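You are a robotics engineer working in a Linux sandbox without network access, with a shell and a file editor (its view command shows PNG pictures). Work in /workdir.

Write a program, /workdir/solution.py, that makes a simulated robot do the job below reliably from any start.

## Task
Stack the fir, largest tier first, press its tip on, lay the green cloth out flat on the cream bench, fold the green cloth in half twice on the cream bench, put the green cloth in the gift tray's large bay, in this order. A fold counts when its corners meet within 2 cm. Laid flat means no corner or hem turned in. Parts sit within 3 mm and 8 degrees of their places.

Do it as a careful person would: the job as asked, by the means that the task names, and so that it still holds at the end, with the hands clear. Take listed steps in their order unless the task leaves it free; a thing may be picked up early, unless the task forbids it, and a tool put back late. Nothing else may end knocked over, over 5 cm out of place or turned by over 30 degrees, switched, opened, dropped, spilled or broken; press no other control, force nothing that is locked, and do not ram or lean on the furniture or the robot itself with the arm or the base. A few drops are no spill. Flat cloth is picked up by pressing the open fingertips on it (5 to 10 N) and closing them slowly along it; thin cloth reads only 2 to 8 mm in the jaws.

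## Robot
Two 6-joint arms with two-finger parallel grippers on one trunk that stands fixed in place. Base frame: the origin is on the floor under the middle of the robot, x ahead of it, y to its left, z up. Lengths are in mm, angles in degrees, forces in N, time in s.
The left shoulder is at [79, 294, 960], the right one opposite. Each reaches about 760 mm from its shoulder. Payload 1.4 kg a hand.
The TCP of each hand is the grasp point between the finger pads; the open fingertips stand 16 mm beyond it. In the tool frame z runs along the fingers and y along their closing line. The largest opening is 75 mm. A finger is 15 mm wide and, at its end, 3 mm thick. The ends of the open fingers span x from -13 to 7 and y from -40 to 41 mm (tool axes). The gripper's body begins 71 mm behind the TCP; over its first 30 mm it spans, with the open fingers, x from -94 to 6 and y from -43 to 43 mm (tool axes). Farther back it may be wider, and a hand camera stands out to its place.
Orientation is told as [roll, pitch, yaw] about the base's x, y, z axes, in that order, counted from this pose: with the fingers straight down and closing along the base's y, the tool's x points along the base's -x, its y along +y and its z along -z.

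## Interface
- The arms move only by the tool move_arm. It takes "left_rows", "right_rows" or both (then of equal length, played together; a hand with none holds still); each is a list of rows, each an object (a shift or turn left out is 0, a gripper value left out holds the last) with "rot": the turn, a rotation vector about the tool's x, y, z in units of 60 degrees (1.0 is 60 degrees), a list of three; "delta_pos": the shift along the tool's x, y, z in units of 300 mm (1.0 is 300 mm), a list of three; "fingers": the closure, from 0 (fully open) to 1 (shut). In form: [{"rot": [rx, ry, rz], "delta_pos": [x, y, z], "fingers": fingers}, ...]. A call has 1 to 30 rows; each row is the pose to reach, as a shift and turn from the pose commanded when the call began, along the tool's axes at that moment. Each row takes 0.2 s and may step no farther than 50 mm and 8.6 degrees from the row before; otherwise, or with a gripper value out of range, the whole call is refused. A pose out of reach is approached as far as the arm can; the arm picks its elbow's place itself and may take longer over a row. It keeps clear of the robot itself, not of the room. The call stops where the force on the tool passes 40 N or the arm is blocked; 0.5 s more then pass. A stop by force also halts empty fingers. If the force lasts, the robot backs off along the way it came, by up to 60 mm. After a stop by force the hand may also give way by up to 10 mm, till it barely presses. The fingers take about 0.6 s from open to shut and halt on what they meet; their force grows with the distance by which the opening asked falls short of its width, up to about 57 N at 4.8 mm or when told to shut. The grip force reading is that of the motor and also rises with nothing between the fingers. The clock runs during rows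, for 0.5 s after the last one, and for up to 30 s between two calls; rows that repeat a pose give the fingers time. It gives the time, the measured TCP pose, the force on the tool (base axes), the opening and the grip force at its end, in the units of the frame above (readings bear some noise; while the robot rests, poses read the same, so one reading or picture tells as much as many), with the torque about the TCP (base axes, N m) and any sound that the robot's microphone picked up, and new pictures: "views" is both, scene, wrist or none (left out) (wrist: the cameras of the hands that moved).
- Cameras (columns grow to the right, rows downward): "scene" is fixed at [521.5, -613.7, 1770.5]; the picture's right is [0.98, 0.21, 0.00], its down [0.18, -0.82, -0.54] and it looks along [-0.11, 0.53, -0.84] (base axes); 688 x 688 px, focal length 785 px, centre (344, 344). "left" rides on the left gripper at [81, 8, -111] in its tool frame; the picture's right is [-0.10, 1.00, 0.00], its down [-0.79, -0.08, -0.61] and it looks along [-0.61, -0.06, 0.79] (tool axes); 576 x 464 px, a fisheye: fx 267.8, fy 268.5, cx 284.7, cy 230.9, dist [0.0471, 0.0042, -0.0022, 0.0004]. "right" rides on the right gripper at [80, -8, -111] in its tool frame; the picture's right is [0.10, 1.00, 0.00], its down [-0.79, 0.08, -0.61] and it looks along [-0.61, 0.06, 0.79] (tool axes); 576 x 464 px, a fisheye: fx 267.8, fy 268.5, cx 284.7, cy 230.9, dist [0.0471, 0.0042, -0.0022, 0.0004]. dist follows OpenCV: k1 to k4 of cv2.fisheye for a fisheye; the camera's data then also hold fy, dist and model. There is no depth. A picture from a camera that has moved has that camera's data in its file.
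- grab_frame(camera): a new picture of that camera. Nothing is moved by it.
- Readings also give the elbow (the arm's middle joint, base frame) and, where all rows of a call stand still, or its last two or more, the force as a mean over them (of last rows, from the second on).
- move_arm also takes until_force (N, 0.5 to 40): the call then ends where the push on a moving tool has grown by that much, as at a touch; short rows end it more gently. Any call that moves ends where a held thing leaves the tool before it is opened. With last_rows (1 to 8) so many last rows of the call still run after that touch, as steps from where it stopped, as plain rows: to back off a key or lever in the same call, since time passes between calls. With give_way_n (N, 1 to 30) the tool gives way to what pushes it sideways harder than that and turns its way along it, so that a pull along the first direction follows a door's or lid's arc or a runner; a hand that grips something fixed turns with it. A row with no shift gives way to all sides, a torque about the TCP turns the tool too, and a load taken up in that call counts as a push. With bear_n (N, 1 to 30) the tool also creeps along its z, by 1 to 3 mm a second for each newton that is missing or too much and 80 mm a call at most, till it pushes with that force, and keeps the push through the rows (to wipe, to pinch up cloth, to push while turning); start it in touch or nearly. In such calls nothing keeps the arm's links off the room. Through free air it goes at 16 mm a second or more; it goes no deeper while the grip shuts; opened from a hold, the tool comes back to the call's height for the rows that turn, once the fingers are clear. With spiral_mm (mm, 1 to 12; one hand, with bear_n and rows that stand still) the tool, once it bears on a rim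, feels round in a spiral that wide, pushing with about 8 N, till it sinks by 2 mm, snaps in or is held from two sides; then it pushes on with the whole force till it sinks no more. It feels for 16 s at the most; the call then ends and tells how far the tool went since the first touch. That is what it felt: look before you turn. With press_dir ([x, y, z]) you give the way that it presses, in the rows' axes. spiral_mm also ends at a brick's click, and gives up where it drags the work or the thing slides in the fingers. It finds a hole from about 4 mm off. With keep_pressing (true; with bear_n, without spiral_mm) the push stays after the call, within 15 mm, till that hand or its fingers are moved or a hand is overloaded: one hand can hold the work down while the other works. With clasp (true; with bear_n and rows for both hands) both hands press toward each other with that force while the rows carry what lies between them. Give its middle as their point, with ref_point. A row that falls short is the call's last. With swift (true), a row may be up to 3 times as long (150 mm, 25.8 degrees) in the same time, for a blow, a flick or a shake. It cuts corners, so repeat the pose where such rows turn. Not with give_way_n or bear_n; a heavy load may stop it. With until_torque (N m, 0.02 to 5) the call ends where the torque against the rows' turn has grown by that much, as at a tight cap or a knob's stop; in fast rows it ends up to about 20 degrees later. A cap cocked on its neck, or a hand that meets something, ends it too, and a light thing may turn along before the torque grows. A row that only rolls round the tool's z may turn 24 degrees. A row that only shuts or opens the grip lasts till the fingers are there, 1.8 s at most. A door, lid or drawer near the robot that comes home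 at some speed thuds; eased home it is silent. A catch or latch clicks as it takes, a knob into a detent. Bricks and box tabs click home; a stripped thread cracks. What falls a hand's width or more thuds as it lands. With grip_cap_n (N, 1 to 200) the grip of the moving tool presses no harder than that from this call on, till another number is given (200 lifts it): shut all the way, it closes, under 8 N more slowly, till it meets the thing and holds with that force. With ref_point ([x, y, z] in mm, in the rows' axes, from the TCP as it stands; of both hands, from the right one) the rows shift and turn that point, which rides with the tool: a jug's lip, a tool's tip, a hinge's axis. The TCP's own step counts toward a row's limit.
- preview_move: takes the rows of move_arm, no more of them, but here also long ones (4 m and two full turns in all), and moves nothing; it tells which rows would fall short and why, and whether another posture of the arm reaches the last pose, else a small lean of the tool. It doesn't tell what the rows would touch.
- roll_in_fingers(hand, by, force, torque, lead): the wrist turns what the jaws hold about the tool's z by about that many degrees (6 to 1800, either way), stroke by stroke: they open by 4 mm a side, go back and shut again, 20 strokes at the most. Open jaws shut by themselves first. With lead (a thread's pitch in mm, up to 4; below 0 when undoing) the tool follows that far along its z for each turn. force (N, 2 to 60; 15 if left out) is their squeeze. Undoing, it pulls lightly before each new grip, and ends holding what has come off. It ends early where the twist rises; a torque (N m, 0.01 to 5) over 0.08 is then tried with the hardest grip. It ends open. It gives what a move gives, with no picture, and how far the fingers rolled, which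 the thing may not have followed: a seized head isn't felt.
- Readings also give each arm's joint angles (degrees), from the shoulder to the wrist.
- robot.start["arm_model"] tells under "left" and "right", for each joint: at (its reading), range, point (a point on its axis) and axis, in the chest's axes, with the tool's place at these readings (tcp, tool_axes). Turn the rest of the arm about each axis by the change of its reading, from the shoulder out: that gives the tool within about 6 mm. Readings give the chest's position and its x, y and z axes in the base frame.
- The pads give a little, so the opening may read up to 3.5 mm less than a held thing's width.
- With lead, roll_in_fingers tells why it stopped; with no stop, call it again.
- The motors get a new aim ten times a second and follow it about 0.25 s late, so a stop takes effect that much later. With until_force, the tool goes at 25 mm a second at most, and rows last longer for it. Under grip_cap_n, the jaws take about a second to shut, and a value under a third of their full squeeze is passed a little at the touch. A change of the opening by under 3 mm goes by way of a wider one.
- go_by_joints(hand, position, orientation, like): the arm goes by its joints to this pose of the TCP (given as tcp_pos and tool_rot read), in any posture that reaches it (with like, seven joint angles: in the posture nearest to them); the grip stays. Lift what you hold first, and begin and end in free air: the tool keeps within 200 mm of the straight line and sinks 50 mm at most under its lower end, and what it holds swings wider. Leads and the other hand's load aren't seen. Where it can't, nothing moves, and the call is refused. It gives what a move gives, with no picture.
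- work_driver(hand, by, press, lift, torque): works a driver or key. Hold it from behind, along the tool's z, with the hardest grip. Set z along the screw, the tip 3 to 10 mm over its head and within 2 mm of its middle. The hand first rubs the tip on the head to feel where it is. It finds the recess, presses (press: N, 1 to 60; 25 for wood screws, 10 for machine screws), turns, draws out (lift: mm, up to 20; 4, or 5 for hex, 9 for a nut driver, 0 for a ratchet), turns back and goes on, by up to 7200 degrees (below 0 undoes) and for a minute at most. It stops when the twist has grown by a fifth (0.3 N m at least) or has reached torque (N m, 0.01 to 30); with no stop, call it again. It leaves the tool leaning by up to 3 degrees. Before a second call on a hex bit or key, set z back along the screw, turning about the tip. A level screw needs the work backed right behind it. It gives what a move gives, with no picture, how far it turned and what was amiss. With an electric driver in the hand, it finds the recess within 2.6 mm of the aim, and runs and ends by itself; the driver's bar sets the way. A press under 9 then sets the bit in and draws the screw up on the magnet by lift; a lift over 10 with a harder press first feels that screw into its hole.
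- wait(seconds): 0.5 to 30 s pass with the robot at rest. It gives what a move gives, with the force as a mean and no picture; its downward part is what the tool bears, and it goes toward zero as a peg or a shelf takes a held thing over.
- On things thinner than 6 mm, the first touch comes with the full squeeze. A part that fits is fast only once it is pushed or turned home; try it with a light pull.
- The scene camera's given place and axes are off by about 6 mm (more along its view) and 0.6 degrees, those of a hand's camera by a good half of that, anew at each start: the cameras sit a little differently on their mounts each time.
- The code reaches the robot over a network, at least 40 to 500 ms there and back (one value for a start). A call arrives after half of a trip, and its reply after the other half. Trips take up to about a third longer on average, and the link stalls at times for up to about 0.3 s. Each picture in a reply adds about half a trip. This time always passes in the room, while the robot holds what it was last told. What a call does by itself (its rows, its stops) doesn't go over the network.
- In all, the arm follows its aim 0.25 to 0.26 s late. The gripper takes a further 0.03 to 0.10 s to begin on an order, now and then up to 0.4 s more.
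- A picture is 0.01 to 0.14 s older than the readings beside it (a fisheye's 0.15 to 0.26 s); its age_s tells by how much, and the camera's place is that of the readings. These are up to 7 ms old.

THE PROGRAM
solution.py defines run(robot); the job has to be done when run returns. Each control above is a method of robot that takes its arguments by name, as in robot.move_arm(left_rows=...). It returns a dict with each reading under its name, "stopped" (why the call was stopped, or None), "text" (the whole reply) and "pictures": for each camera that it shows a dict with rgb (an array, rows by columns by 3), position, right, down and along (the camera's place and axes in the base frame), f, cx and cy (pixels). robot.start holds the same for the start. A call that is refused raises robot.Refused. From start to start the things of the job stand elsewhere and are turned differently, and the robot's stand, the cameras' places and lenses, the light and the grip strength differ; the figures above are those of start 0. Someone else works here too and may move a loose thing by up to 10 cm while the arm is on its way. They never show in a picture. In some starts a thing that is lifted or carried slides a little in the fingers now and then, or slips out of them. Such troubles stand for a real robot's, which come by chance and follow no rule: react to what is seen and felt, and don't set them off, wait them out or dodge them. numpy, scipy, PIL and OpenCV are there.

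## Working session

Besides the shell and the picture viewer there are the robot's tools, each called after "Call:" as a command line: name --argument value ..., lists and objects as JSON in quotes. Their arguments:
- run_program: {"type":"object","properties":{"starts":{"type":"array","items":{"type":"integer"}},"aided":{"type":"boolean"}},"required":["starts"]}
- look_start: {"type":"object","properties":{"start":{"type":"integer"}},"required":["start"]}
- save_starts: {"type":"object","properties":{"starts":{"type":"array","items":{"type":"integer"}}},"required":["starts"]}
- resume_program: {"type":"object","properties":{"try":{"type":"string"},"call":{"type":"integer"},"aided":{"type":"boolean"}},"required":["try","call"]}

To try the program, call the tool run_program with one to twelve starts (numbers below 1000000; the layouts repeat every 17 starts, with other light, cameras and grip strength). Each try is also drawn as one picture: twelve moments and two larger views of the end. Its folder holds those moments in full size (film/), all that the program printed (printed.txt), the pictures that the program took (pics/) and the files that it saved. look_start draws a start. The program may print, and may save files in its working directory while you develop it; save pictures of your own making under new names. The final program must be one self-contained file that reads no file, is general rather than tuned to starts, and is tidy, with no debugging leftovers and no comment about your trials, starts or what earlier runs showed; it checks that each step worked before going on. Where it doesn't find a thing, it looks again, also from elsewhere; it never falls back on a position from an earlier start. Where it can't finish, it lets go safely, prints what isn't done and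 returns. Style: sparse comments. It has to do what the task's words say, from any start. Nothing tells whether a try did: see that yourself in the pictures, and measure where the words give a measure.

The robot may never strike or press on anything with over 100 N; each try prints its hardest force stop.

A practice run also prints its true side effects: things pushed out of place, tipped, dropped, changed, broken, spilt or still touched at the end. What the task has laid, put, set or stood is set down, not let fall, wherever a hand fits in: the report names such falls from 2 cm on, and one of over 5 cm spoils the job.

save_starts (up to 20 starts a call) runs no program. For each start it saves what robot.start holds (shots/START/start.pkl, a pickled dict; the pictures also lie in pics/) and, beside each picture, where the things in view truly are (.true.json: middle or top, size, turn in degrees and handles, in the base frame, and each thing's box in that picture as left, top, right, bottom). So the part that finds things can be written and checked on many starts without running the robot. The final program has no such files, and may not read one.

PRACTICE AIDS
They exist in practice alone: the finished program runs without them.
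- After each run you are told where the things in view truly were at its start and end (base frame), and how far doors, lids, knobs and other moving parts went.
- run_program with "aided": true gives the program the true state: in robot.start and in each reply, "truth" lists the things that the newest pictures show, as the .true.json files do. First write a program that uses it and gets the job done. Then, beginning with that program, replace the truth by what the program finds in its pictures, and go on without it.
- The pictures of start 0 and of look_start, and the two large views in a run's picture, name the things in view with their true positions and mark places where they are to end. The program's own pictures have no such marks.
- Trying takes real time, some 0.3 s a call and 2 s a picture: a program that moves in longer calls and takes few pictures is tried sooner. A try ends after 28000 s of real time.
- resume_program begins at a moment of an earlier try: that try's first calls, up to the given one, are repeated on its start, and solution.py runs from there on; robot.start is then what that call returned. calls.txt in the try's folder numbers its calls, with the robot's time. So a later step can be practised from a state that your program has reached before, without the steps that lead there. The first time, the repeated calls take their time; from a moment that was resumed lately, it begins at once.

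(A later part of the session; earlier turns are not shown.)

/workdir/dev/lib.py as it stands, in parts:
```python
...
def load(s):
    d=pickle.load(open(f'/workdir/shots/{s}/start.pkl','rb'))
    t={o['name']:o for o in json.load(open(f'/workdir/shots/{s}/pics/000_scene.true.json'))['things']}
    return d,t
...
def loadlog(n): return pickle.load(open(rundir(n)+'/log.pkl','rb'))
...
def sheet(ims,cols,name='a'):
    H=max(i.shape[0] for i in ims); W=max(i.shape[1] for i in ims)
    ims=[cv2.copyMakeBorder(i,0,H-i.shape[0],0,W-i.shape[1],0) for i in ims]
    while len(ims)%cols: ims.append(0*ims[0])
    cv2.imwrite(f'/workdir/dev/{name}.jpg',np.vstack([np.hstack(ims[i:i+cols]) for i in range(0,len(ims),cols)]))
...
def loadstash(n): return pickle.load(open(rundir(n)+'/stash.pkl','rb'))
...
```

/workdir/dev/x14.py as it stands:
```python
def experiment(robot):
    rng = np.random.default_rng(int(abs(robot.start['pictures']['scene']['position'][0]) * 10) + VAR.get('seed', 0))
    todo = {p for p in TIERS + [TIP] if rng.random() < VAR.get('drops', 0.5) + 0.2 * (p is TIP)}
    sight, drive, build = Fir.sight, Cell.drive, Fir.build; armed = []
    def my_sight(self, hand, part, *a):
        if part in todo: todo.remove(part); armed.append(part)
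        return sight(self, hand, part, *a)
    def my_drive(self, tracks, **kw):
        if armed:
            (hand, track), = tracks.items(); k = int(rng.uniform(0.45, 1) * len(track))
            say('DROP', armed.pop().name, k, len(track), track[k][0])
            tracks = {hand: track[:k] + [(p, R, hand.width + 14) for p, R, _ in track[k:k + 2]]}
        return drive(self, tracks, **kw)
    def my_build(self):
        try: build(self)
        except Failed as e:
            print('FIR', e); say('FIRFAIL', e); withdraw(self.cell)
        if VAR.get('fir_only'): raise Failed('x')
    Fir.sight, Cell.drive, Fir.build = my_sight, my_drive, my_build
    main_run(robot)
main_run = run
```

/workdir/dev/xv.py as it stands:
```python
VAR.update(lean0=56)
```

Call:
run_program --starts '[1000,1001,1002,1003,1004,1005,1006,1007,1008,1009,1010,1011]'

```text
start 1000: the program ran to its end; ended at 583 s after 276 calls; force stops 0; side effects: none; picture: runs/039_start1000/film.png
truly, at the start (base frame, mm): largest fir tier middle [437.0, -62.0, 748.0], turned 166.0 degrees; large fir tier middle [665.0, -67.0, 748.0], turned 126.0 degrees; middle fir tier middle [244.0, -120.0, 748.0], turned 87.0 degrees; small fir tier middle [312.0, -40.0, 748.0], turned 161.0 degrees; smallest fir tier middle [513.0, -63.0, 748.0], turned 153.0 degrees; fir tip middle [573.0, -62.0, 755.0], turned -71.0 degrees; green cloth middle [457.0, 208.0, 742.0], its own corners [[320.0, 371.0, 741.0], [526.0, 168.0, 742.0], [617.0, 61.0, 741.0], [509.0, 228.0, 741.0]], 64% lying open; cream bench top [507.0, 5.0, 740.0], turned -90.0 degrees; gift tray's large bay top [482.0, -290.0, 745.0], turned -90.0 degrees; fir tree foot middle [317.0, -240.0, 809.0], turned -90.0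 degrees; gift tray middle [432.0, -290.0, 755.0], turned -90.0 degrees
truly, at the end (base frame, mm): largest fir tier middle [316.0, -240.0, 787.0], turned 117.0 degrees; large fir tier middle [316.0, -240.0, 804.0], turned 70.0 degrees; middle fir tier middle [316.0, -240.0, 821.0], turned 107.0 degrees; small fir tier middle [316.0, -240.0, 838.0], turned 119.0 degrees; smallest fir tier middle [316.0, -240.0, 855.0], turned 82.0 degrees; fir tip middle [316.0, -241.0, 880.0], turned -164.0 degrees; green cloth middle [494.0, -297.0, 749.0], its own corners [[420.0, -204.0, 746.0], [418.0, -207.0, 746.0], [427.0, -207.0, 747.0], [429.0, -215.0, 752.0]], 28% lying open; cream bench top [507.0, 5.0, 740.0], turned -90.0 degrees; gift tray's large bay top [482.0, -290.0, 745.0], turned -90.0 degrees; fir tree foot middle [316.0, -241.0, 809.0], turned -90.0 degrees; gift tray middle [432.0, -290.0, 755.0], turned -90.0 degrees

start 1001: the program ran to its end; ended at 735 s after 302 calls; force stops 0; side effects: none; picture: runs/039_start1001/film.png
truly, at the start (base frame, mm): largest fir tier middle [401.0, -59.0, 748.0], turned -110.0 degrees; large fir tier middle [649.0, 43.0, 748.0], turned -144.0 degrees; middle fir tier middle [311.0, -34.0, 748.0], turned 90.0 degrees; small fir tier middle [550.0, 18.0, 748.0], turned -8.0 degrees; smallest fir tier middle [448.0, 33.0, 748.0], turned 122.0 degrees; fir tip middle [616.0, -72.0, 755.0], turned -136.0 degrees; green cloth middle [543.0, 252.0, 742.0], its own corners [[352.0, 344.0, 741.0], [623.0, 245.0, 742.0], [750.0, 185.0, 741.0], [583.0, 292.0, 741.0]], 65% lying open; cream bench top [557.0, 55.0, 740.0], turned -90.0 degrees; gift tray's large bay top [532.0, -240.0, 745.0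], turned -90.0 degrees; fir tree foot middle [367.0, -190.0, 809.0], turned -90.0 degrees; gift tray middle [482.0, -240.0, 755.0], turned -90.0 degrees
truly, at the end (base frame, mm): largest fir tier middle [367.0, -189.0, 787.0], turned -106.0 degrees; large fir tier middle [367.0, -189.0, 804.0], turned 153.0 degrees; middle fir tier middle [367.0, -190.0, 821.0], turned 73.0 degrees; small fir tier middle [367.0, -190.0, 838.0], turned 15.0 degrees; smallest fir tier middle [366.0, -190.0, 855.0], turned 61.0 degrees; fir tip middle [367.0, -189.0, 880.0], turned 171.0 degrees; green cloth middle [541.0, -236.0, 748.0], its own corners [[467.0, -150.0, 746.0], [465.0, -150.0, 747.0], [465.0, -148.0, 748.0], [468.0, -157.0, 749.0]], 26% lying open; cream bench top [557.0, 55.0, 740.0], turned -90.0 degrees; gift tray's large bay top [532.0, -240.0, 745.0], turned -90.0 degrees; fir tree foot middle [367.0, -190.0, 809.0], turned -90.0 degrees; gift tray middle [482.0, -240.0, 755.0], turned -90.0 degrees

start 1002: the program ran to its end; ended at 549 s after 236 calls; force stops 0; side effects: none; picture: runs/039_start1002/film.png
truly, at the start (base frame, mm): largest fir tier middle [330.0, -145.0, 748.0], turned 59.0 degrees; large fir tier middle [505.0, -100.0, 748.0], turned -123.0 degrees; middle fir tier middle [244.0, -79.0, 748.0], turned -62.0 degrees; small fir tier middle [335.0, -59.0, 748.0], turned 7.0 degrees; smallest fir tier middle [427.0, -69.0, 748.0], turned -146.0 degrees; fir tip middle [202.0, -183.0, 755.0], turned -64.0 degrees; green cloth middle [446.0, 168.0, 742.0], its own corners [[269.0, 287.0, 741.0], [523.0, 149.0, 742.0], [640.0, 70.0, 741.0], [491.0, 201.0, 741.0]], 64% lying open; cream bench top [457.0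, -45.0, 740.0], turned -90.0 degrees; gift tray's large bay top [432.0, -340.0, 745.0], turned -90.0 degrees; fir tree foot middle [267.0, -290.0, 809.0], turned -90.0 degrees; gift tray middle [382.0, -340.0, 755.0], turned -90.0 degrees
truly, at the end (base frame, mm): largest fir tier middle [268.0, -288.0, 787.0], turned 38.0 degrees; large fir tier middle [268.0, -289.0, 804.0], turned 174.0 degrees; middle fir tier middle [268.0, -288.0, 821.0], turned -91.0 degrees; small fir tier middle [268.0, -288.0, 838.0], turned -31.0 degrees; smallest fir tier middle [268.0, -289.0, 855.0], turned 153.0 degrees; fir tip middle [268.0, -289.0, 880.0], turned -41.0 degrees; green cloth middle [440.0, -339.0, 748.0], its own corners [[369.0, -249.0, 746.0], [366.0, -252.0, 746.0], [364.0, -254.0, 748.0], [363.0, -262.0, 749.0]], 27% lying open; cream bench top [457.0, -45.0, 740.0], turned -90.0 degrees; gift tray's large bay top [432.0, -340.0, 745.0], turned -90.0 degrees; fir tree foot middle [268.0, -289.0, 809.0], turned -89.0 degrees; gift tray middle [382.0, -340.0, 755.0], turned -90.0 degrees

start 1003: the program ran to its end; ended at 547 s after 259 calls; force stops 0; side effects: none; picture: runs/039_start1003/film.png
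truly, at the start (base frame, mm): largest fir tier middle [271.0, 13.0, 748.0], turned 148.0 degrees; large fir tier middle [526.0, -23.0, 748.0], turned -95.0 degrees; middle fir tier middle [359.0, 57.0, 748.0], turned -61.0 degrees; small fir tier middle [607.0, -57.0, 748.0], turned -74.0 degrees; smallest fir tier middle [395.0, -84.0, 748.0], turned -167.0 degrees; fir tip middle [454.0, -74.0, 755.0], turned 111.0 degrees; green cloth middle [484.0, 314.0, 742.0], its own corners [[339.0, 469.0, 741.0], [555.0, 278.0, 742.0], [652.0, 175.0, 741.0], [537.0, 334.0, 741.0]], 65% lying open; cream bench top [507.0, 55.0, 740.0], turned -90.0 degrees; gift tray's large bay top [482.0, -240.0, 745.0], turned -90.0 degrees; fir tree foot middle [317.0, -190.0, 809.0], turned -90.0 degrees; gift tray middle [432.0, -240.0, 755.0], turned -90.0 degrees
truly, at the end (base frame, mm): largest fir tier middle [318.0, -191.0, 787.0], turned 116.0 degrees; large fir tier middle [318.0, -191.0, 804.0], turned -153.0 degrees; middle fir tier middle [318.0, -191.0, 821.0], turned -118.0 degrees; small fir tier middle [318.0, -191.0, 838.0], turned -144.0 degrees; smallest fir tier middle [318.0, -191.0, 855.0], turned 154.0 degrees; fir tip middle [318.0, -191.0, 880.0], turned 73.0 degrees; green cloth middle [495.0, -237.0, 748.0], its own corners [[425.0, -145.0, 746.0], [423.0, -149.0, 746.0], [425.0, -146.0, 747.0], [421.0, -156.0, 749.0]], 27% lying open; cream bench top [507.0, 55.0, 740.0], turned -90.0 degrees; gift tray's large bay top [482.0, -240.0, 745.0], turned -90.0 degrees; fir tree foot middle [317.0, -191.0, 809.0], turned -90.0 degrees; gift tray middle [432.0, -240.0, 755.0], turned -90.0 degrees

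start 1004: the program ran to its end; ended at 247 s after 141 calls; force stops 0; side effects: none; picture: runs/039_start1004/film.png
truly, at the start (base frame, mm): largest fir tier middle [375.0, -69.0, 748.0], turned -91.0 degrees; large fir tier middle [572.0, -104.0, 748.0], turned 12.0 degrees; middle fir tier middle [238.0, -157.0, 748.0], turned -81.0 degrees; small fir tier middle [218.0, -70.0, 748.0], turned -119.0 degrees; smallest fir tier middle [432.0, -144.0, 748.0], turned -145.0 degrees; fir tip middle [357.0, -156.0, 755.0], turned 7.0 degrees; green cloth middle [472.0, 143.0, 742.0], its own corners [[288.0, 251.0, 741.0], [550.0, 129.0, 742.0], [672.0, 56.0, 741.0], [516.0, 178.0, 741.0]], 65% lying open; cream bench top [457.0, -45.0, 740.0], turned -90.0 degrees; gift tray's large bay top [432.0, -340.0, 745.0], turned -90.0 degrees; fir tree foot middle [267.0, -290.0, 809.0], turned -90.0 degrees; gift tray middle [382.0, -340.0, 755.0], turned -90.0 degrees
truly, at the end (base frame, mm): largest fir tier middle [270.0, -290.0, 787.0], turned -138.0 degrees; large fir tier middle [270.0, -290.0, 804.0], turned -61.0 degrees; middle fir tier middle [269.0, -290.0, 821.0], turned -76.0 degrees; small fir tier middle [269.0, -290.0, 838.0], turned -98.0 degrees; smallest fir tier middle [270.0, -290.0, 855.0], turned 178.0 degrees; fir tip middle [270.0, -290.0, 886.0], turned -11.0 degrees; green cloth middle [472.0, 143.0, 742.0], its own corners [[288.0, 251.0, 741.0], [550.0, 129.0, 742.0], [672.0, 56.0, 741.0], [516.0, 178.0, 741.0]], 65% lying open; cream bench top [457.0, -45.0, 740.0], turned -90.0 degrees; gift tray's large bay top [432.0, -340.0, 745.0], turned -90.0 degrees; fir tree foot middle [269.0, -290.0, 809.0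], turned -90.0 degrees; gift tray middle [382.0, -340.0, 755.0], turned -90.0 degrees
Stopped, since the tip did not snap onto the post. Not done: stack the fir and press its tip on, lay the cloth flat, fold it once, fold it again, put it in the large bay.

start 1005: the program ran to its end; ended at 579 s after 266 calls; force stops 0; side effects: none; picture: runs/039_start1005/film.png
truly, at the start (base frame, mm): largest fir tier middle [478.0, -87.0, 748.0], turned 127.0 degrees; large fir tier middle [691.0, -71.0, 748.0], turned -129.0 degrees; middle fir tier middle [393.0, -137.0, 748.0], turned 168.0 degrees; small fir tier middle [556.0, -177.0, 748.0], turned -100.0 degrees; smallest fir tier middle [566.0, -78.0, 748.0], turned 65.0 degrees; fir tip middle [331.0, -121.0, 755.0], turned -26.0 degrees; green cloth middle [519.0, 178.0, 742.0], its own corners [[338.0, 290.0, 741.0], [597.0, 162.0, 742.0], [717.0, 88.0, 741.0], [563.0, 213.0, 741.0]], 65% lying open; cream bench top [557.0, -45.0, 740.0], turned -90.0 degrees; gift tray's large bay top [532.0, -340.0, 745.0], turned -90.0 degrees; fir tree foot middle [367.0, -290.0, 809.0], turned -90.0 degrees; gift tray middle [482.0, -340.0, 755.0], turned -90.0 degrees
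truly, at the end (base frame, mm): largest fir tier middle [368.0, -289.0, 787.0], turned 76.0 degrees; large fir tier middle [368.0, -289.0, 804.0], turned 175.0 degrees; middle fir tier middle [368.0, -288.0, 821.0], turned -117.0 degrees; small fir tier middle [368.0, -289.0, 838.0], turned -152.0 degrees; smallest fir tier middle [368.0, -289.0, 855.0], turned -1.0 degrees; fir tip middle [368.0, -289.0, 880.0], turned -40.0 degrees; green cloth middle [544.0, -333.0, 748.0], its own corners [[474.0, -243.0, 746.0], [471.0, -245.0, 746.0], [472.0, -245.0, 747.0], [471.0, -252.0, 748.0]], 27% lying open; cream bench top [557.0, -45.0, 740.0], turned -90.0 degrees; gift tray's large bay top [532.0, -340.0, 745.0], turned -90.0 degrees; fir tree foot middle [368.0, -289.0, 809.0], turned -90.0 degrees; gift tray middle [482.0, -340.0, 755.0], turned -90.0 degrees

start 1006: the program ran to its end; ended at 576 s after 265 calls; force stops 0; side effects: none; picture: runs/039_start1006/film.png
truly, at the start (base frame, mm): largest fir tier middle [432.0, -137.0, 748.0], turned -89.0 degrees; large fir tier middle [564.0, -148.0, 748.0], turned -126.0 degrees; middle fir tier middle [327.0, -132.0, 748.0], turned 52.0 degrees; small fir tier middle [583.0, -225.0, 748.0], turned -55.0 degrees; smallest fir tier middle [685.0, -131.0, 748.0], turned 111.0 degrees; fir tip middle [463.0, -201.0, 755.0], turned -3.0 degrees; green cloth middle [538.0, 130.0, 742.0], its own corners [[334.0, 189.0, 741.0], [617.0, 135.0, 742.0], [753.0, 97.0, 741.0], [573.0, 173.0, 741.0]], 65% lying open; cream bench top [557.0, -95.0, 740.0], turned -90.0 degrees; gift tray's large bay top [532.0, -390.0, 745.0], turned -90.0 degrees; fir tree foot middle [367.0, -340.0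, 809.0], turned -90.0 degrees; gift tray middle [482.0, -390.0, 755.0], turned -90.0 degrees
truly, at the end (base frame, mm): largest fir tier middle [367.0, -341.0, 787.0], turned -122.0 degrees; large fir tier middle [367.0, -341.0, 804.0], turned 168.0 degrees; middle fir tier middle [367.0, -341.0, 821.0], turned 31.0 degrees; small fir tier middle [367.0, -341.0, 838.0], turned -121.0 degrees; smallest fir tier middle [367.0, -341.0, 855.0], turned 38.0 degrees; fir tip middle [367.0, -341.0, 880.0], turned -25.0 degrees; green cloth middle [549.0, -393.0, 749.0], its own corners [[479.0, -300.0, 746.0], [475.0, -304.0, 746.0], [477.0, -304.0, 747.0], [476.0, -316.0, 749.0]], 26% lying open; cream bench top [557.0, -95.0, 740.0], turned -90.0 degrees; gift tray's large bay top [532.0, -390.0, 745.0], turned -90.0 degrees; fir tree foot middle [367.0, -341.0, 809.0], turned -90.0 degrees; gift tray middle [482.0, -390.0, 755.0], turned -90.0 degrees
Stopped, since the corners of the fold do not meet. Not done: put it in the large bay.

start 1007: the program ran to its end; ended at 555 s after 251 calls; force stops 0; side effects: none; picture: runs/039_start1007/film.png
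truly, at the start (base frame, mm): largest fir tier middle [334.0, -164.0, 748.0], turned -70.0 degrees; large fir tier middle [597.0, -58.0, 748.0], turned 154.0 degrees; middle fir tier middle [245.0, -145.0, 748.0], turned 63.0 degrees; small fir tier middle [486.0, -80.0, 748.0], turned 93.0 degrees; smallest fir tier middle [414.0, -61.0, 748.0], turned -105.0 degrees; fir tip middle [256.0, -76.0, 755.0], turned 159.0 degrees; green cloth middle [432.0, 202.0, 742.0], its own corners [[277.0, 347.0, 741.0], [506.0, 171.0, 742.0], [609.0, 76.0, 741.0], [483.0, 227.0, 741.0]], 65% lying open; cream bench top [457.0, -45.0, 740.0], turned -90.0 degrees; gift tray's large bay top [432.0, -340.0, 745.0], turned -90.0 degrees; fir tree foot middle [267.0, -290.0, 809.0], turned -90.0 degrees; gift tray middle [382.0, -340.0, 755.0], turned -90.0 degrees
truly, at the end (base frame, mm): largest fir tier middle [268.0, -289.0, 787.0], turned -101.0 degrees; large fir tier middle [268.0, -289.0, 804.0], turned 68.0 degrees; middle fir tier middle [268.0, -289.0, 821.0], turned 34.0 degrees; small fir tier middle [268.0, -289.0, 838.0], turned 15.0 degrees; smallest fir tier middle [268.0, -289.0, 855.0], turned -169.0 degrees; fir tip middle [268.0, -289.0, 880.0], turned 113.0 degrees; green cloth middle [438.0, -328.0, 748.0], its own corners [[365.0, -243.0, 746.0], [362.0, -244.0, 746.0], [362.0, -244.0, 747.0], [362.0, -248.0, 748.0]], 27% lying open; cream bench top [457.0, -45.0, 740.0], turned -90.0 degrees; gift tray's large bay top [432.0, -340.0, 745.0], turned -90.0 degrees; fir tree foot middle [268.0, -289.0, 809.0], turned -90.0 degrees; gift tray middle [382.0, -340.0, 755.0], turned -90.0 degrees

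start 1008: the program ran to its end; ended at 536 s after 236 calls; force stops 0; side effects: none; picture: runs/039_start1008/film.png
truly, at the start (base frame, mm): largest fir tier middle [279.0, -166.0, 748.0], turned -103.0 degrees; large fir tier middle [584.0, -195.0, 748.0], turned -146.0 degrees; middle fir tier middle [373.0, -122.0, 748.0], turned 84.0 degrees; small fir tier middle [365.0, -205.0, 748.0], turned 163.0 degrees; smallest fir tier middle [511.0, -167.0, 748.0], turned 164.0 degrees; fir tip middle [296.0, -99.0, 755.0], turned 82.0 degrees; green cloth middle [413.0, 158.0, 742.0], its own corners [[284.0, 326.0, 741.0], [481.0, 115.0, 742.0], [568.0, 4.0, 741.0], [464.0, 179.0, 741.0]], 64% lying open; cream bench top [457.0, -95.0, 740.0], turned -90.0 degrees; gift tray's large bay top [432.0, -390.0, 745.0], turned -90.0 degrees; fir tree foot middle [267.0, -341.0, 809.0], turned -89.0 degrees; gift tray middle [382.0, -390.0, 755.0], turned -90.0 degrees
truly, at the end (base frame, mm): largest fir tier middle [268.0, -342.0, 787.0], turned -147.0 degrees; large fir tier middle [268.0, -342.0, 804.0], turned 131.0 degrees; middle fir tier middle [268.0, -342.0, 821.0], turned 43.0 degrees; small fir tier middle [268.0, -342.0, 838.0], turned 133.0 degrees; smallest fir tier middle [268.0, -342.0, 855.0], turned 95.0 degrees; fir tip middle [268.0, -342.0, 881.0], turned 28.0 degrees; green cloth middle [449.0, -389.0, 748.0], its own corners [[381.0, -294.0, 746.0], [379.0, -297.0, 746.0], [384.0, -298.0, 748.0], [382.0, -304.0, 749.0]], 27% lying open; cream bench top [457.0, -95.0, 740.0], turned -90.0 degrees; gift tray's large bay top [432.0, -390.0, 745.0], turned -90.0 degrees; fir tree foot middle [268.0, -342.0, 809.0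], turned -89.0 degrees; gift tray middle [382.0, -390.0, 755.0], turned -90.0 degrees

start 1009: the program ran to its end; ended at 570 s after 241 calls; force stops 0; side effects: none; picture: runs/039_start1009/film.png
truly, at the start (base frame, mm): largest fir tier middle [322.0, -98.0, 748.0], turned 154.0 degrees; large fir tier middle [421.0, -121.0, 748.0], turned -50.0 degrees; middle fir tier middle [262.0, -177.0, 748.0], turned -172.0 degrees; small fir tier middle [394.0, -227.0, 748.0], turned 60.0 degrees; smallest fir tier middle [479.0, -219.0, 748.0], turned 55.0 degrees; fir tip middle [537.0, -111.0, 755.0], turned -38.0 degrees; green cloth middle [386.0, 126.0, 742.0], its own corners [[197.0, 222.0, 741.0], [466.0, 116.0, 742.0], [591.0, 53.0, 741.0], [427.0, 164.0, 741.0]], 65% lying open; cream bench top [457.0, -95.0, 740.0], turned -90.0 degrees; gift tray's large bay top [432.0, -390.0, 745.0], turned -90.0 degrees; fir tree foot middle [267.0, -340.0, 809.0], turned -90.0 degrees; gift tray middle [382.0, -390.0, 755.0], turned -90.0 degrees
truly, at the end (base frame, mm): largest fir tier middle [267.0, -342.0, 787.0], turned 105.0 degrees; large fir tier middle [267.0, -342.0, 804.0], turned -108.0 degrees; middle fir tier middle [267.0, -342.0, 821.0], turned 145.0 degrees; small fir tier middle [267.0, -342.0, 838.0], turned 36.0 degrees; smallest fir tier middle [267.0, -341.0, 855.0], turned -6.0 degrees; fir tip middle [267.0, -341.0, 880.0], turned -131.0 degrees; green cloth middle [447.0, -390.0, 748.0], its own corners [[374.0, -300.0, 746.0], [370.0, -302.0, 746.0], [375.0, -303.0, 748.0], [373.0, -311.0, 748.0]], 27% lying open; cream bench top [457.0, -95.0, 740.0], turned -90.0 degrees; gift tray's large bay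 top [432.0, -390.0, 745.0], turned -90.0 degrees; fir tree foot middle [267.0, -341.0, 809.0], turned -90.0 degrees; gift tray middle [382.0, -390.0, 755.0], turned -90.0 degrees

start 1010: the program ran to its end; ended at 607 s after 297 calls; force stops 0; side effects: none; picture: runs/039_start1010/film.png
truly, at the start (base frame, mm): largest fir tier middle [641.0, -30.0, 748.0], turned -56.0 degrees; large fir tier middle [544.0, 17.0, 748.0], turned 99.0 degrees; middle fir tier middle [354.0, -75.0, 748.0], turned 154.0 degrees; small fir tier middle [446.0, 55.0, 748.0], turned 50.0 degrees; smallest fir tier middle [513.0, -57.0, 748.0], turned 66.0 degrees; fir tip middle [325.0, 54.0, 755.0], turned -18.0 degrees; green cloth middle [519.0, 316.0, 742.0], its own corners [[353.0, 448.0, 741.0], [595.0, 290.0, 742.0], [705.0, 203.0, 741.0], [567.0, 345.0, 741.0]], 65% lying open; cream bench top [557.0, 55.0, 740.0], turned -90.0 degrees; gift tray's large bay top [532.0, -240.0, 745.0], turned -90.0 degrees; fir tree foot middle [367.0, -190.0, 809.0], turned -90.0 degrees; gift tray middle [482.0, -240.0, 755.0], turned -90.0 degrees
truly, at the end (base frame, mm): largest fir tier middle [368.0, -188.0, 787.0], turned -71.0 degrees; large fir tier middle [368.0, -188.0, 804.0], turned 65.0 degrees; middle fir tier middle [368.0, -188.0, 821.0], turned 146.0 degrees; small fir tier middle [367.0, -189.0, 838.0], turned -5.0 degrees; smallest fir tier middle [368.0, -189.0, 855.0], turned 16.0 degrees; fir tip middle [367.0, -188.0, 880.0], turned -67.0 degrees; green cloth middle [544.0, -230.0, 748.0], its own corners [[470.0, -139.0, 746.0], [471.0, -142.0, 747.0], [475.0, -140.0, 748.0], [472.0, -150.0, 749.0]], 27% lying open; cream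 bench top [557.0, 55.0, 740.0], turned -90.0 degrees; gift tray's large bay top [532.0, -240.0, 745.0], turned -90.0 degrees; fir tree foot middle [368.0, -189.0, 809.0], turned -90.0 degrees; gift tray middle [482.0, -240.0, 755.0], turned -90.0 degrees

start 1011: the program ran to its end; ended at 535 s after 239 calls; force stops 0; side effects: none; picture: runs/039_start1011/film.png
truly, at the start (base frame, mm): largest fir tier middle [301.0, -116.0, 748.0], turned -109.0 degrees; large fir tier middle [508.0, -49.0, 748.0], turned 95.0 degrees; middle fir tier middle [414.0, -72.0, 748.0], turned 128.0 degrees; small fir tier middle [339.0, 7.0, 748.0], turned 163.0 degrees; smallest fir tier middle [234.0, -13.0, 748.0], turned -100.0 degrees; fir tip middle [421.0, -3.0, 755.0], turned -134.0 degrees; green cloth middle [438.0, 216.0, 742.0], its own corners [[271.0, 347.0, 741.0], [514.0, 191.0, 742.0], [626.0, 105.0, 741.0], [486.0, 245.0, 741.0]], 65% lying open; cream bench top [457.0, 5.0, 740.0], turned -90.0 degrees; gift tray's large bay top [432.0, -290.0, 745.0], turned -90.0 degrees; fir tree foot middle [267.0, -240.0, 809.0], turned -90.0 degrees; gift tray middle [382.0, -290.0, 755.0], turned -90.0 degrees
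truly, at the end (base frame, mm): largest fir tier middle [269.0, -241.0, 787.0], turned -119.0 degrees; large fir tier middle [269.0, -241.0, 804.0], turned -118.0 degrees; middle fir tier middle [268.0, -241.0, 821.0], turned 113.0 degrees; small fir tier middle [268.0, -241.0, 838.0], turned 102.0 degrees; smallest fir tier middle [268.0, -240.0, 855.0], turned -34.0 degrees; fir tip middle [268.0, -240.0, 880.0], turned 164.0 degrees; green cloth middle [447.0, -296.0, 748.0], its own corners [[375.0, -205.0, 746.0], [372.0, -207.0, 746.0], [375.0, -209.0, 747.0], [371.0, -217.0, 749.0]], 27% lying open; cream bench top [457.0, 5.0, 740.0], turned -90.0 degrees; gift tray's large bay top [432.0, -290.0, 745.0], turned -90.0 degrees; fir tree foot middle [268.0, -241.0, 809.0], turned -90.0 degrees; gift tray middle [382.0, -290.0, 755.0], turned -90.0 degrees
```

```bash
cd /workdir; ls runs/039_start1004 runs/039_start1004/pics | head -20; tail -14 runs/039_start1004/calls.txt | cut -c1-250; ls runs/039_start1006/pics | tail -8
```

```text
runs/039_start1004:
calls.txt
film
film.png
pics
printed.txt
solution.py

runs/039_start1004/pics:
000_left.json
000_left.png
000_right.json
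000_right.png
000_scene.json
000_scene.png
003_scene.json
003_scene.png
006_right.json
006_right.png
007_right.json
128 225.2 s move_arm
129 226.6 s move_arm
130 229.3 s move_arm
131 232.1 s move_arm
132 234.2 s move_arm
133 235.9 s move_arm
134 237.6 s move_arm
135 239.3 s move_arm
136 241.0 s move_arm
137 241.9 s move_arm
138 243.2 s move_arm
139 244.3 s move_arm
140 246.8 s move_arm
141 247.0 s grab_frame
300_right.json
300_right.png
301_right.json
301_right.png
302_right.json
302_right.png
303_right.json
303_right.png
```

```bash
cd /workdir; for d in runs/037_start{53,55,57,60,61,62,63,64}; do echo $d; grep -B4 -A3 "snap'" $d/say.txt | grep "^  \." | cut -c1-120 | sed 's/ t [0-9.]* / /'; done | head -70
```

```text
runs/037_start53
  . 144 r n 6 [385.3 -285.1 872.8] e [-0.1 0. 1.6] F [-0.2 -0.1 1.7] w 23.5 
  . 145 r n 5 [385.1 -283.8 870.2] e [-0.8 -4.7 5. ] F [-1. -0.5 3.8] w 23.5 
  . 146 r n 5 [385.6 -283.3 868.5] e [-1.3 -9.4 7.8] F [2.1 0.2 6. ] w 23.5 
  . 147 r n 5 [385.9 -281.7 865.5] e [-1.9 -13. 9.4] F [0.3 -1. 6.7] w 23.5 
  . 148 r n 5 [385.7 -280.7 863.5] e [-3. -17.2 11.8] F [1.1 -2.2 8.5] w 23.5 {'heard': 'snap'}
  . 149 r n 1 [384.6 -284.7 865.7] e [-0.4 -0.3 2.3] F [3.7 2.6 2.7] w 23.5 
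  . 150 r n 2 [384.2 -284.7 865.3] e [-0.8 -0.3 1.9] F [1.6 0.8 0.8] w 45.5 
  . 151 r n 2 [385.6 -283.9 911.8] e [0.6 0.6 -0.7] F [-1. 0.3 -0.3] w 45.5 
runs/037_start55
  . 117 r n 1 [276.1 -304.9 884.3] e [-0.9 0.2 0.7] F [-1.1 0.6 -0.7] w 23.1 
  . 118 r n 6 [274.7 -306.6 874.8] e [-2.3 -1.4 3.8] F [2.2 1.6 4.5] w 23.1 
  . 119 r n 6 [275.2 -306. 870.5] e [-5.4 -5.6 6.7] F [0.5 1. 5.8] w 23.1 
  . 120 r n 5 [276.1 -305. 867.7] e [-9.4 -9.1 9.6] F [1.6 0.3 8.6] w 23.1 {'heard': 'snap'}
  . 121 r n 5 [276.3 -305.2 867.3] e [-14. -13.8 15. ] F [-0.2 0.3 11.1] w 23.1 
  . 122 r n 1 [274.7 -306.4 869.2] e [-1.2 -1.6 2. ] F [2.2 1.4 1. ] w 23.1 
  . 123 r n 2 [275.2 -305.2 868.6] e [-0.7 -0.3 1.4] F [0.7 0.3 0.6] w 46.0 
runs/037_start57
  . 107 r n 6 [272.1 -346.7 873. ] e [-0.3 -0.2 1.2] F [0.5 0.1 2.1] w 23.1 
  . 108 r n 6 [272.7 -346.4 869.3] e [-4.6 -3.5 5.2] F [0.7 1.1 7.1] w 23.1 
  . 109 r n 5 [273.9 -345.8 866.4] e [-8.5 -6.6 7.9] F [-0.9 0.1 5.8] w 23.1 
  . 110 r n 5 [273.8 -344.9 864.2] e [-13.7 -9.6 11.1] F [1.2 -0.3 9.6] w 23.1 {'heard': 'snap'}
  . 111 r n 1 [271.5 -347.9 866.2] e [-0.8 -1.2 2. ] F [-0.6 0.8 3.5] w 23.1 
  . 112 r n 2 [271.6 -347.2 865.1] e [-0.7 -0.5 0.9] F [0.4 0.1 0.7] w 46.1 
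  . 113 r n 2 [272.1 -347.3 911.1] e [-0.3 -0.5 -1.6] F [-1.5 0.6 -1.1] w 46.1 
runs/037_start60
  . 130 r n 6 [302.4 -236.3 872.5] e [-0.2 -1.1 1.4] F [0. 0.4 3.2] w 23.2 
  . 131 r n 5 [302.8 -236.7 870.1] e [-3.2 -5.2 6.4] F [2.1 1.6 4.9] w 23.2 
  . 132 r n 5 [303.8 -235.9 867.7] e [-5.5 -9.7 10. ] F [-1.5 -0.5 6.2] w 23.2 
  . 133 r n 5 [303.5 -234.9 864.3] e [-9.2 -14. 12.5] F [0.3 0.2 10.3] w 23.2 {'heard': 'snap'}
  . 134 r n 1 [302.4 -238.2 866.6] e [-0.2 -1.3 2.3] F [3.2 2.7 5.6] w 23.2 
  . 135 r n 2 [301.7 -238. 865.6] e [-0.9 -1.1 1.3] F [1.3 0.5 1. ] w 46.2 
  . 136 r n 2 [303.7 -236.3 911.8] e [1. 0.5 -0.9] F [-0.3 0.1 -1. ] w 46.2 
runs/037_start61
  . 129 r n 6 [268.8 -195.4 871.6] e [-0.3 -0.8 1.5] F [-0.2 0.5 3.5] w 23.2 
  . 130 r n 5 [268.7 -194.6 869. ] e [-1.9 -5.6 4.3] F [0.8 1.3 6.2] w 23.2 
  . 131 r n 5 [269.3 -193. 866.8] e [-3.2 -9.5 6.2] F [0.7 0.8 6.1] w 23.2 
  . 132 r n 5 [269.3 -192.3 865.1] e [-5.1 -14.2 8.7] F [-1.5 -2.3 5.3] w 23.2 {'heard': 'snap'}
  . 133 r n 1 [268.8 -195.6 866.7] e [0. -1.1 1.5] F [0.8 2. 3. ] w 23.2 
  . 134 r n 2 [268.9 -195.7 866.2] e [0.1 -1.3 1. ] F [-0.6 -0.1 0.7] w 46.2 
  . 135 r n 2 [269. -195.1 910.7] e [0.2 -0.7 -1.1] F [0. -0.1 -0.7] w 46.2 
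runs/037_start62
  . 129 r n 6 [315.2 -232.9 873. ] e [-0.8 0.7 1.5] F [0.3 0.6 2.1] w 24.9 
  . 130 r n 6 [315.5 -231.1 870.3] e [-2.7 -4.3 5. ] F [1.3 1.2 5.2] w 24.9 
  . 131 r n 5 [315.7 -230.5 868.4] e [-5.1 -8.9 7.5] F [1.1 0.7 7.3] w 24.9 
  . 132 r n 5 [316. -229.2 865.7] e [-7.6 -12.9 9.1] F [-0.1 -1.7 5.9] w 24.9 {'heard': 'snap'}
  . 133 r n 1 [314.4 -233. 867.6] e [-1.1 -0.9 1.8] F [2.6 2.7 2.6] w 24.9 
  . 134 r n 2 [315.3 -232.4 866.8] e [-0.2 -0.3 1. ] F [-1.1 -0.6 0.2] w 45.8 
  . 135 r n 2 [315. -232.6 912.2] e [-0.6 -0.5 -0.5] F [0.5 0.1 -0.7] w 45.8 
runs/037_start63
  . 120 r n 1 [308.5 -234.1 883.1] e [-1.1 0.2 -0.6] F [-1.9 -1. 0.4] w 23.2 
  . 121 r n 6 [309.4 -234.4 873.8] e [-0.2 -0. 1.5] F [-0.1 1. 2.5] w 23.2 
  . 122 r n 5 [309. -234.2 869.9] e [-2.2 -5.5 4.7] F [0.5 1.3 7.3] w 23.2 
  . 123 r n 5 [309.7 -232.8 867.1] e [-4. -9.4 6.5] F [-1.5 -1.5 5.5] w 23.2 {'heard': 'snap'}
  . 124 r n 5 [309.8 -231.8 864.8] e [-6.2 -13.8 8.7] F [1.5 -0.6 7.3] w 23.2 
  . 125 r n 1 [308.7 -235.2 866.7] e [-0.1 -1.1 1.9] F [3.2 3.2 6.2] w 23.2 
  . 126 r n 2 [308.6 -234.9 866.9] e [-0.2 -0.8 2.1] F [0.1 0.2 0.4] w 46.2 
runs/037_start64
  . 106 r n 6 [276.5 -240.8 872.3] e [-1.1 0.3 1.1] F [0.3 0.4 3.4] w 23.1 
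  . 107 r n 5 [276.5 -240.7 869.7] e [-3.5 -5.8 4.6] F [1.4 2.1 6.7] w 23.1 
  . 108 r n 5 [277.1 -239.5 867.2] e [-5.8 -10. 6.6] F [-0.1 -0.1 5.9] w 23.1 
  . 109 r n 5 [277.2 -237.9 864.5] e [-8.7 -13.9 8.4] F [-1.6 -2. 5.7] w 23.1 {'heard': 'snap'}
  . 110 r n 1 [276.6 -242.2 866.4] e [-0.6 -1.9 1.8] F [-2.3 0.6 1.6] w 23.1 
  . 111 r n 2 [277.6 -241.8 865.4] e [0.5 -1.4 0.8] F [-1.2 -0.6 1. ] w 46.2 
  . 112 r n 2 [278.2 -242.4 911.3] e [1. -2. -1.4] F [-0.6 -0.4 -1.4] w 46.2 
```

```bash
cd /workdir; echo "VAR.update(fir_only=1, drops=-1)" > dev/xv.py; dev/build.sh dev/xlib.py dev/xv.py dev/x14.py; cd dev; cat > t18.py <<'E'
from lib import *
fs=sorted(glob.glob('/workdir/runs/039_start1006/pics/*.png'))[-4:]+sorted(glob.glob('/workdir/runs/039_start1004/pics/*right.png'))[-2:]
sheet([cv2.resize(cv2.imread(f),None,fx=.75,fy=.75) for f in fs],3)
E
python3 t18.py
```

```text
2328 solution.py
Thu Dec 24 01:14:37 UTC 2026
```

Call:
run_program --starts '[1004]' --aided true

```text
start 1004: the program ran to its end; ended at 213 s after 117 calls; force stops 0; side effects: none; picture: runs/040_start1004/film.png
truly, at the start (base frame, mm): largest fir tier middle [375.0, -69.0, 748.0], turned -91.0 degrees; large fir tier middle [572.0, -104.0, 748.0], turned 12.0 degrees; middle fir tier middle [238.0, -157.0, 748.0], turned -81.0 degrees; small fir tier middle [218.0, -70.0, 748.0], turned -119.0 degrees; smallest fir tier middle [432.0, -144.0, 748.0], turned -145.0 degrees; fir tip middle [357.0, -156.0, 755.0], turned 7.0 degrees; green cloth middle [472.0, 143.0, 742.0], its own corners [[288.0, 251.0, 741.0], [550.0, 129.0, 742.0], [672.0, 56.0, 741.0], [516.0, 178.0, 741.0]], 65% lying open; cream bench top [457.0, -45.0, 740.0], turned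 -90.0 degrees; gift tray's large bay top [432.0, -340.0, 745.0], turned -90.0 degrees; fir tree foot middle [267.0, -290.0, 809.0], turned -90.0 degrees; gift tray middle [382.0, -340.0, 755.0], turned -90.0 degrees
truly, at the end (base frame, mm): largest fir tier middle [268.0, -289.0, 787.0], turned -136.0 degrees; large fir tier middle [268.0, -289.0, 804.0], turned -62.0 degrees; middle fir tier middle [267.0, -289.0, 821.0], turned -76.0 degrees; small fir tier middle [268.0, -289.0, 838.0], turned -100.0 degrees; smallest fir tier middle [268.0, -289.0, 855.0], turned 178.0 degrees; fir tip middle [267.0, -289.0, 880.0], turned -10.0 degrees; green cloth middle [472.0, 143.0, 742.0], its own corners [[288.0, 251.0, 741.0], [550.0, 129.0, 742.0], [672.0, 56.0, 741.0], [516.0, 178.0, 741.0]], 65% lying open; cream bench top [457.0, -45.0, 740.0], turned -90.0 degrees; gift tray's large bay top [432.0, -340.0, 745.0], turned -90.0 degrees; fir tree foot middle [267.0, -289.0, 809.0], turned -89.0 degrees; gift tray middle [382.0, -340.0, 755.0], turned -90.0 degrees
Stopped, since x. Not done: stack the fir and press its tip on, lay the cloth flat, fold it once, fold it again, put it in the large bay.
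```

```bash
cd /workdir; sed -n '/pick tip/,$p' runs/040*/say.txt | grep -v glance | cut -c1-140
```

```text
pick tip right [357.6 -136.7] [-0. 21. 78.7]
  . 98 r t 181.5 n 14 [355.2 -137.7 789.6] e [-1.8 2.6 -0.1] F [-0.9 -0.9 -0.1] w 75.0 
   spots [([357.5, -136.6], 13.1)]
  . 99 r t 183.9 n 1 [356.9 -138.5 781.1] e [0. 1.7 0.5] F [-0.1 -0.3 0.2] w 46.0 
  . 100 r t 185.4 n 4 [356.7 -139.2 751.6] e [-0.1 0.9 -0. ] F [-1.5 -0.8 0.8] w 46.0 
  . 101 r t 186.9 n 4 [357.1 -138.5 743.6] e [-0.1 0.1 0.8] F [1.1 1.4 1.3] w 46.0 
  . 102 r t 188.2 n 3 [357.1 -138.5 743.6] e [-0.1 0.1 1.7] F [0.8 1.6 0.6] w 46.0 
  . 103 r t 189.5 n 3 [357.1 -138.7 743.4] e [-0.1 -0.1 2.2] F [0.7 1.8 2.4] w 46.0 
  . 104 r t 191.2 n 3 [355.7 -139.1 743. ] e [-1.5 -0.6 1.7] F [-0.4 -0.1 2. ] w 23.0 
  . 105 r t 192.7 n 4 [353.5 -140.9 788.1] e [-3.3 -0.7 -1.5] F [2.4 1.4 -1.5] w 23.0 
  . 106 r t 195.4 n 9 [289. -231.5 892.4] e [-1.5 0.5 0.8] F [1.7 0.7 -0.3] w 23.0 
   held [-4.3 -0. 3.3] [-1. -0.8 -0.1] 0.89
   post top [266.6 -270.4] from [266.8 -270.4] 0.3 1.0 -0.12
  . 107 r t 198.2 n 9 [266.6 -270.6 883.6] e [-0.1 0.4 -0. ] F [-0.2 0.3 0.7] w 23.0 
   off [0.1 -0.4]
  . 108 r t 200.3 n 6 [266.1 -270.9 873.1] e [-0.7 0.2 1.4] F [0.5 -0.1 1.2] w 23.0 
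  . 109 r t 202.0 n 5 [266.3 -270.6 869.8] e [-4. -4.4 3.9] F [0.6 0.9 5.1] w 23.0 
  . 110 r t 203.7 n 5 [267. -269.6 868.3] e [-6.7 -8. 6.3] F [0.8 0.3 6.8] w 23.0 
  . 111 r t 205.4 n 5 [267.5 -268.8 866.6] e [-9.7 -11.9 8.3] F [-0.5 -1.1 6.4] w 23.0 
  . 112 r t 207.1 n 5 [268. -267.3 864. ] e [-12.6 -15.1 9.5] F [-1.9 -2.3 5.7] w 23.0 {'heard': 'snap'}
  . 113 r t 208.0 n 1 [265.8 -270.5 865.6] e [-1. 0.5 1.6] F [-0.4 0.1 1.3] w 23.0 
  . 114 r t 209.3 n 2 [266.3 -270.2 865. ] e [-0.5 0.8 0.9] F [-1.1 -0.6 0.2] w 46.0 
  . 115 r t 210.4 n 2 [268.8 -268.5 912.3] e [2. 2.6 -0.4] F [0.6 -0.5 -0.8] w 46.0 
  . 116 r t 213.1 n 9 [274.5 -300.3 983.9] e [-0.5 -0.2 -1.1] F [-1.8 0.2 -1.6] w 46.0 
   seated 0.35577384
cpu 16.359861483
```

View /workdir/dev/a.jpg

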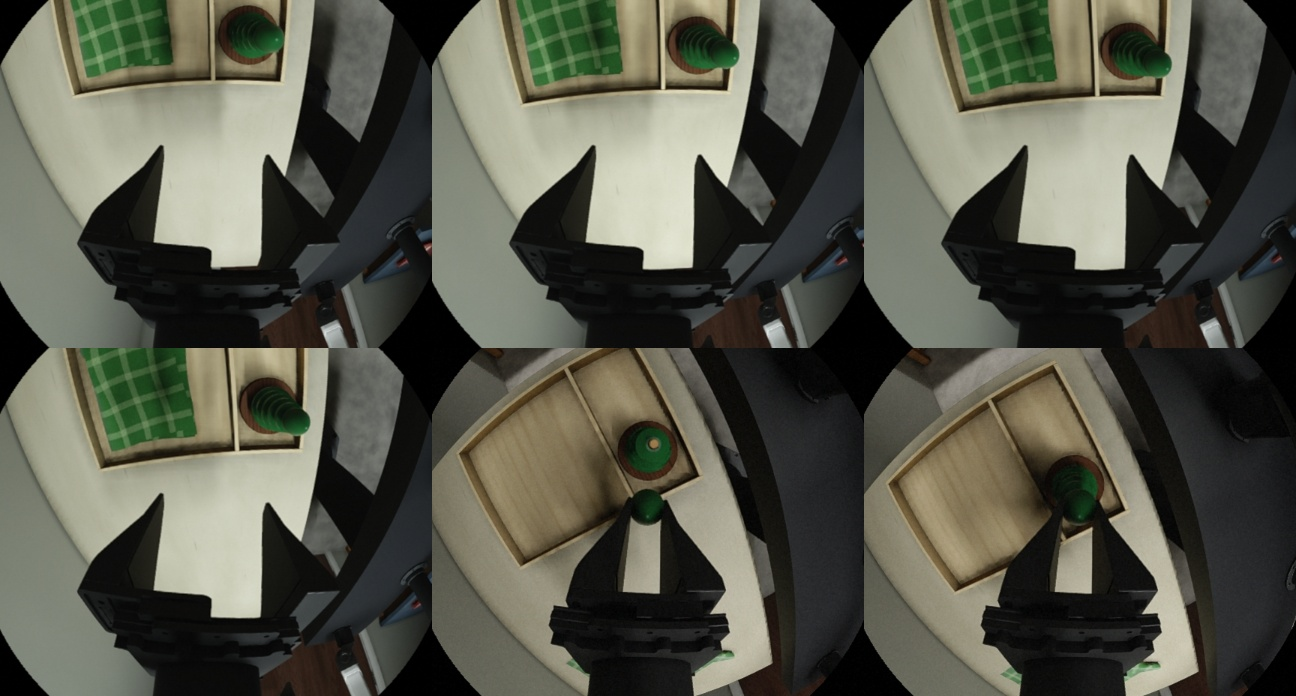

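```bash
cd /workdir; for n in 300 301 303; do python3 -c "
import json;d=json.load(open('runs/039_start1006/pics/${n}_right.json'));print({k:d[k] for k in ('position','along','down')})"; done; cd dev; python3 - <<'E'
from lib import *
for s in (53,55,57,60,61):
    log=loadlog(f'37:{s}'); S=[x for x in loadstash(f'37:{s}') if x['tag']=='close']
    for x in S[-2:]: print(s,x['t'],x['R'][:,2],x['centre'])
E
```

```text
{'position': [411.2, -348.8, 1055.7], 'along': [0.0304, 0.6519, -0.7577], 'down': [0.0351, 0.7569, 0.6526]}
{'position': [433.6, -362.7, 1056.8], 'along': [0.0493, 0.647, -0.7609], 'down': [0.0503, 0.7593, 0.6488]}
{'position': [436.7, -385.1, 1056.7], 'along': [0.0843, 0.6432, -0.761], 'down': [0.09, 0.7557, 0.6487]}
53 [ 496.8 -320.4 1063.3] [-0.1  0.5 -0.9] [ 560.7 -326.1]
53 [ 518.  -384.4 1065.3] [ 0.   0.5 -0.9] [ 560.8 -327.9]
55 [ 362.6  -25.  1062.7] [-0.4  0.3 -0.9] [413.5  -3.4]
55 [ 453.1 -339.6 1058.4] [-0.   0.4 -0.9] [ 456.5 -354.9]
57 [ 397.   -96.8 1064.8] [-0.3  0.4 -0.9] [412.5 -25.6]
57 [ 447.  -380.9 1061.5] [ 0.   0.4 -0.9] [ 454.5 -410.5]
60 [ 415.6 -260.1 1054.7] [-0.1  0.5 -0.9] [ 481.8 -292.4]
60 [ 432.5 -309.2 1055.9] [-0.1  0.5 -0.9] [ 482.1 -292.8]
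61 [ 401.   228.4 1059.4] [ 0.1  0.4 -0.9] [393.4 203.3]
61 [ 437.6 -223.2 1058.2] [-0.2  0.4 -0.9] [ 446.7 -246.4]
```

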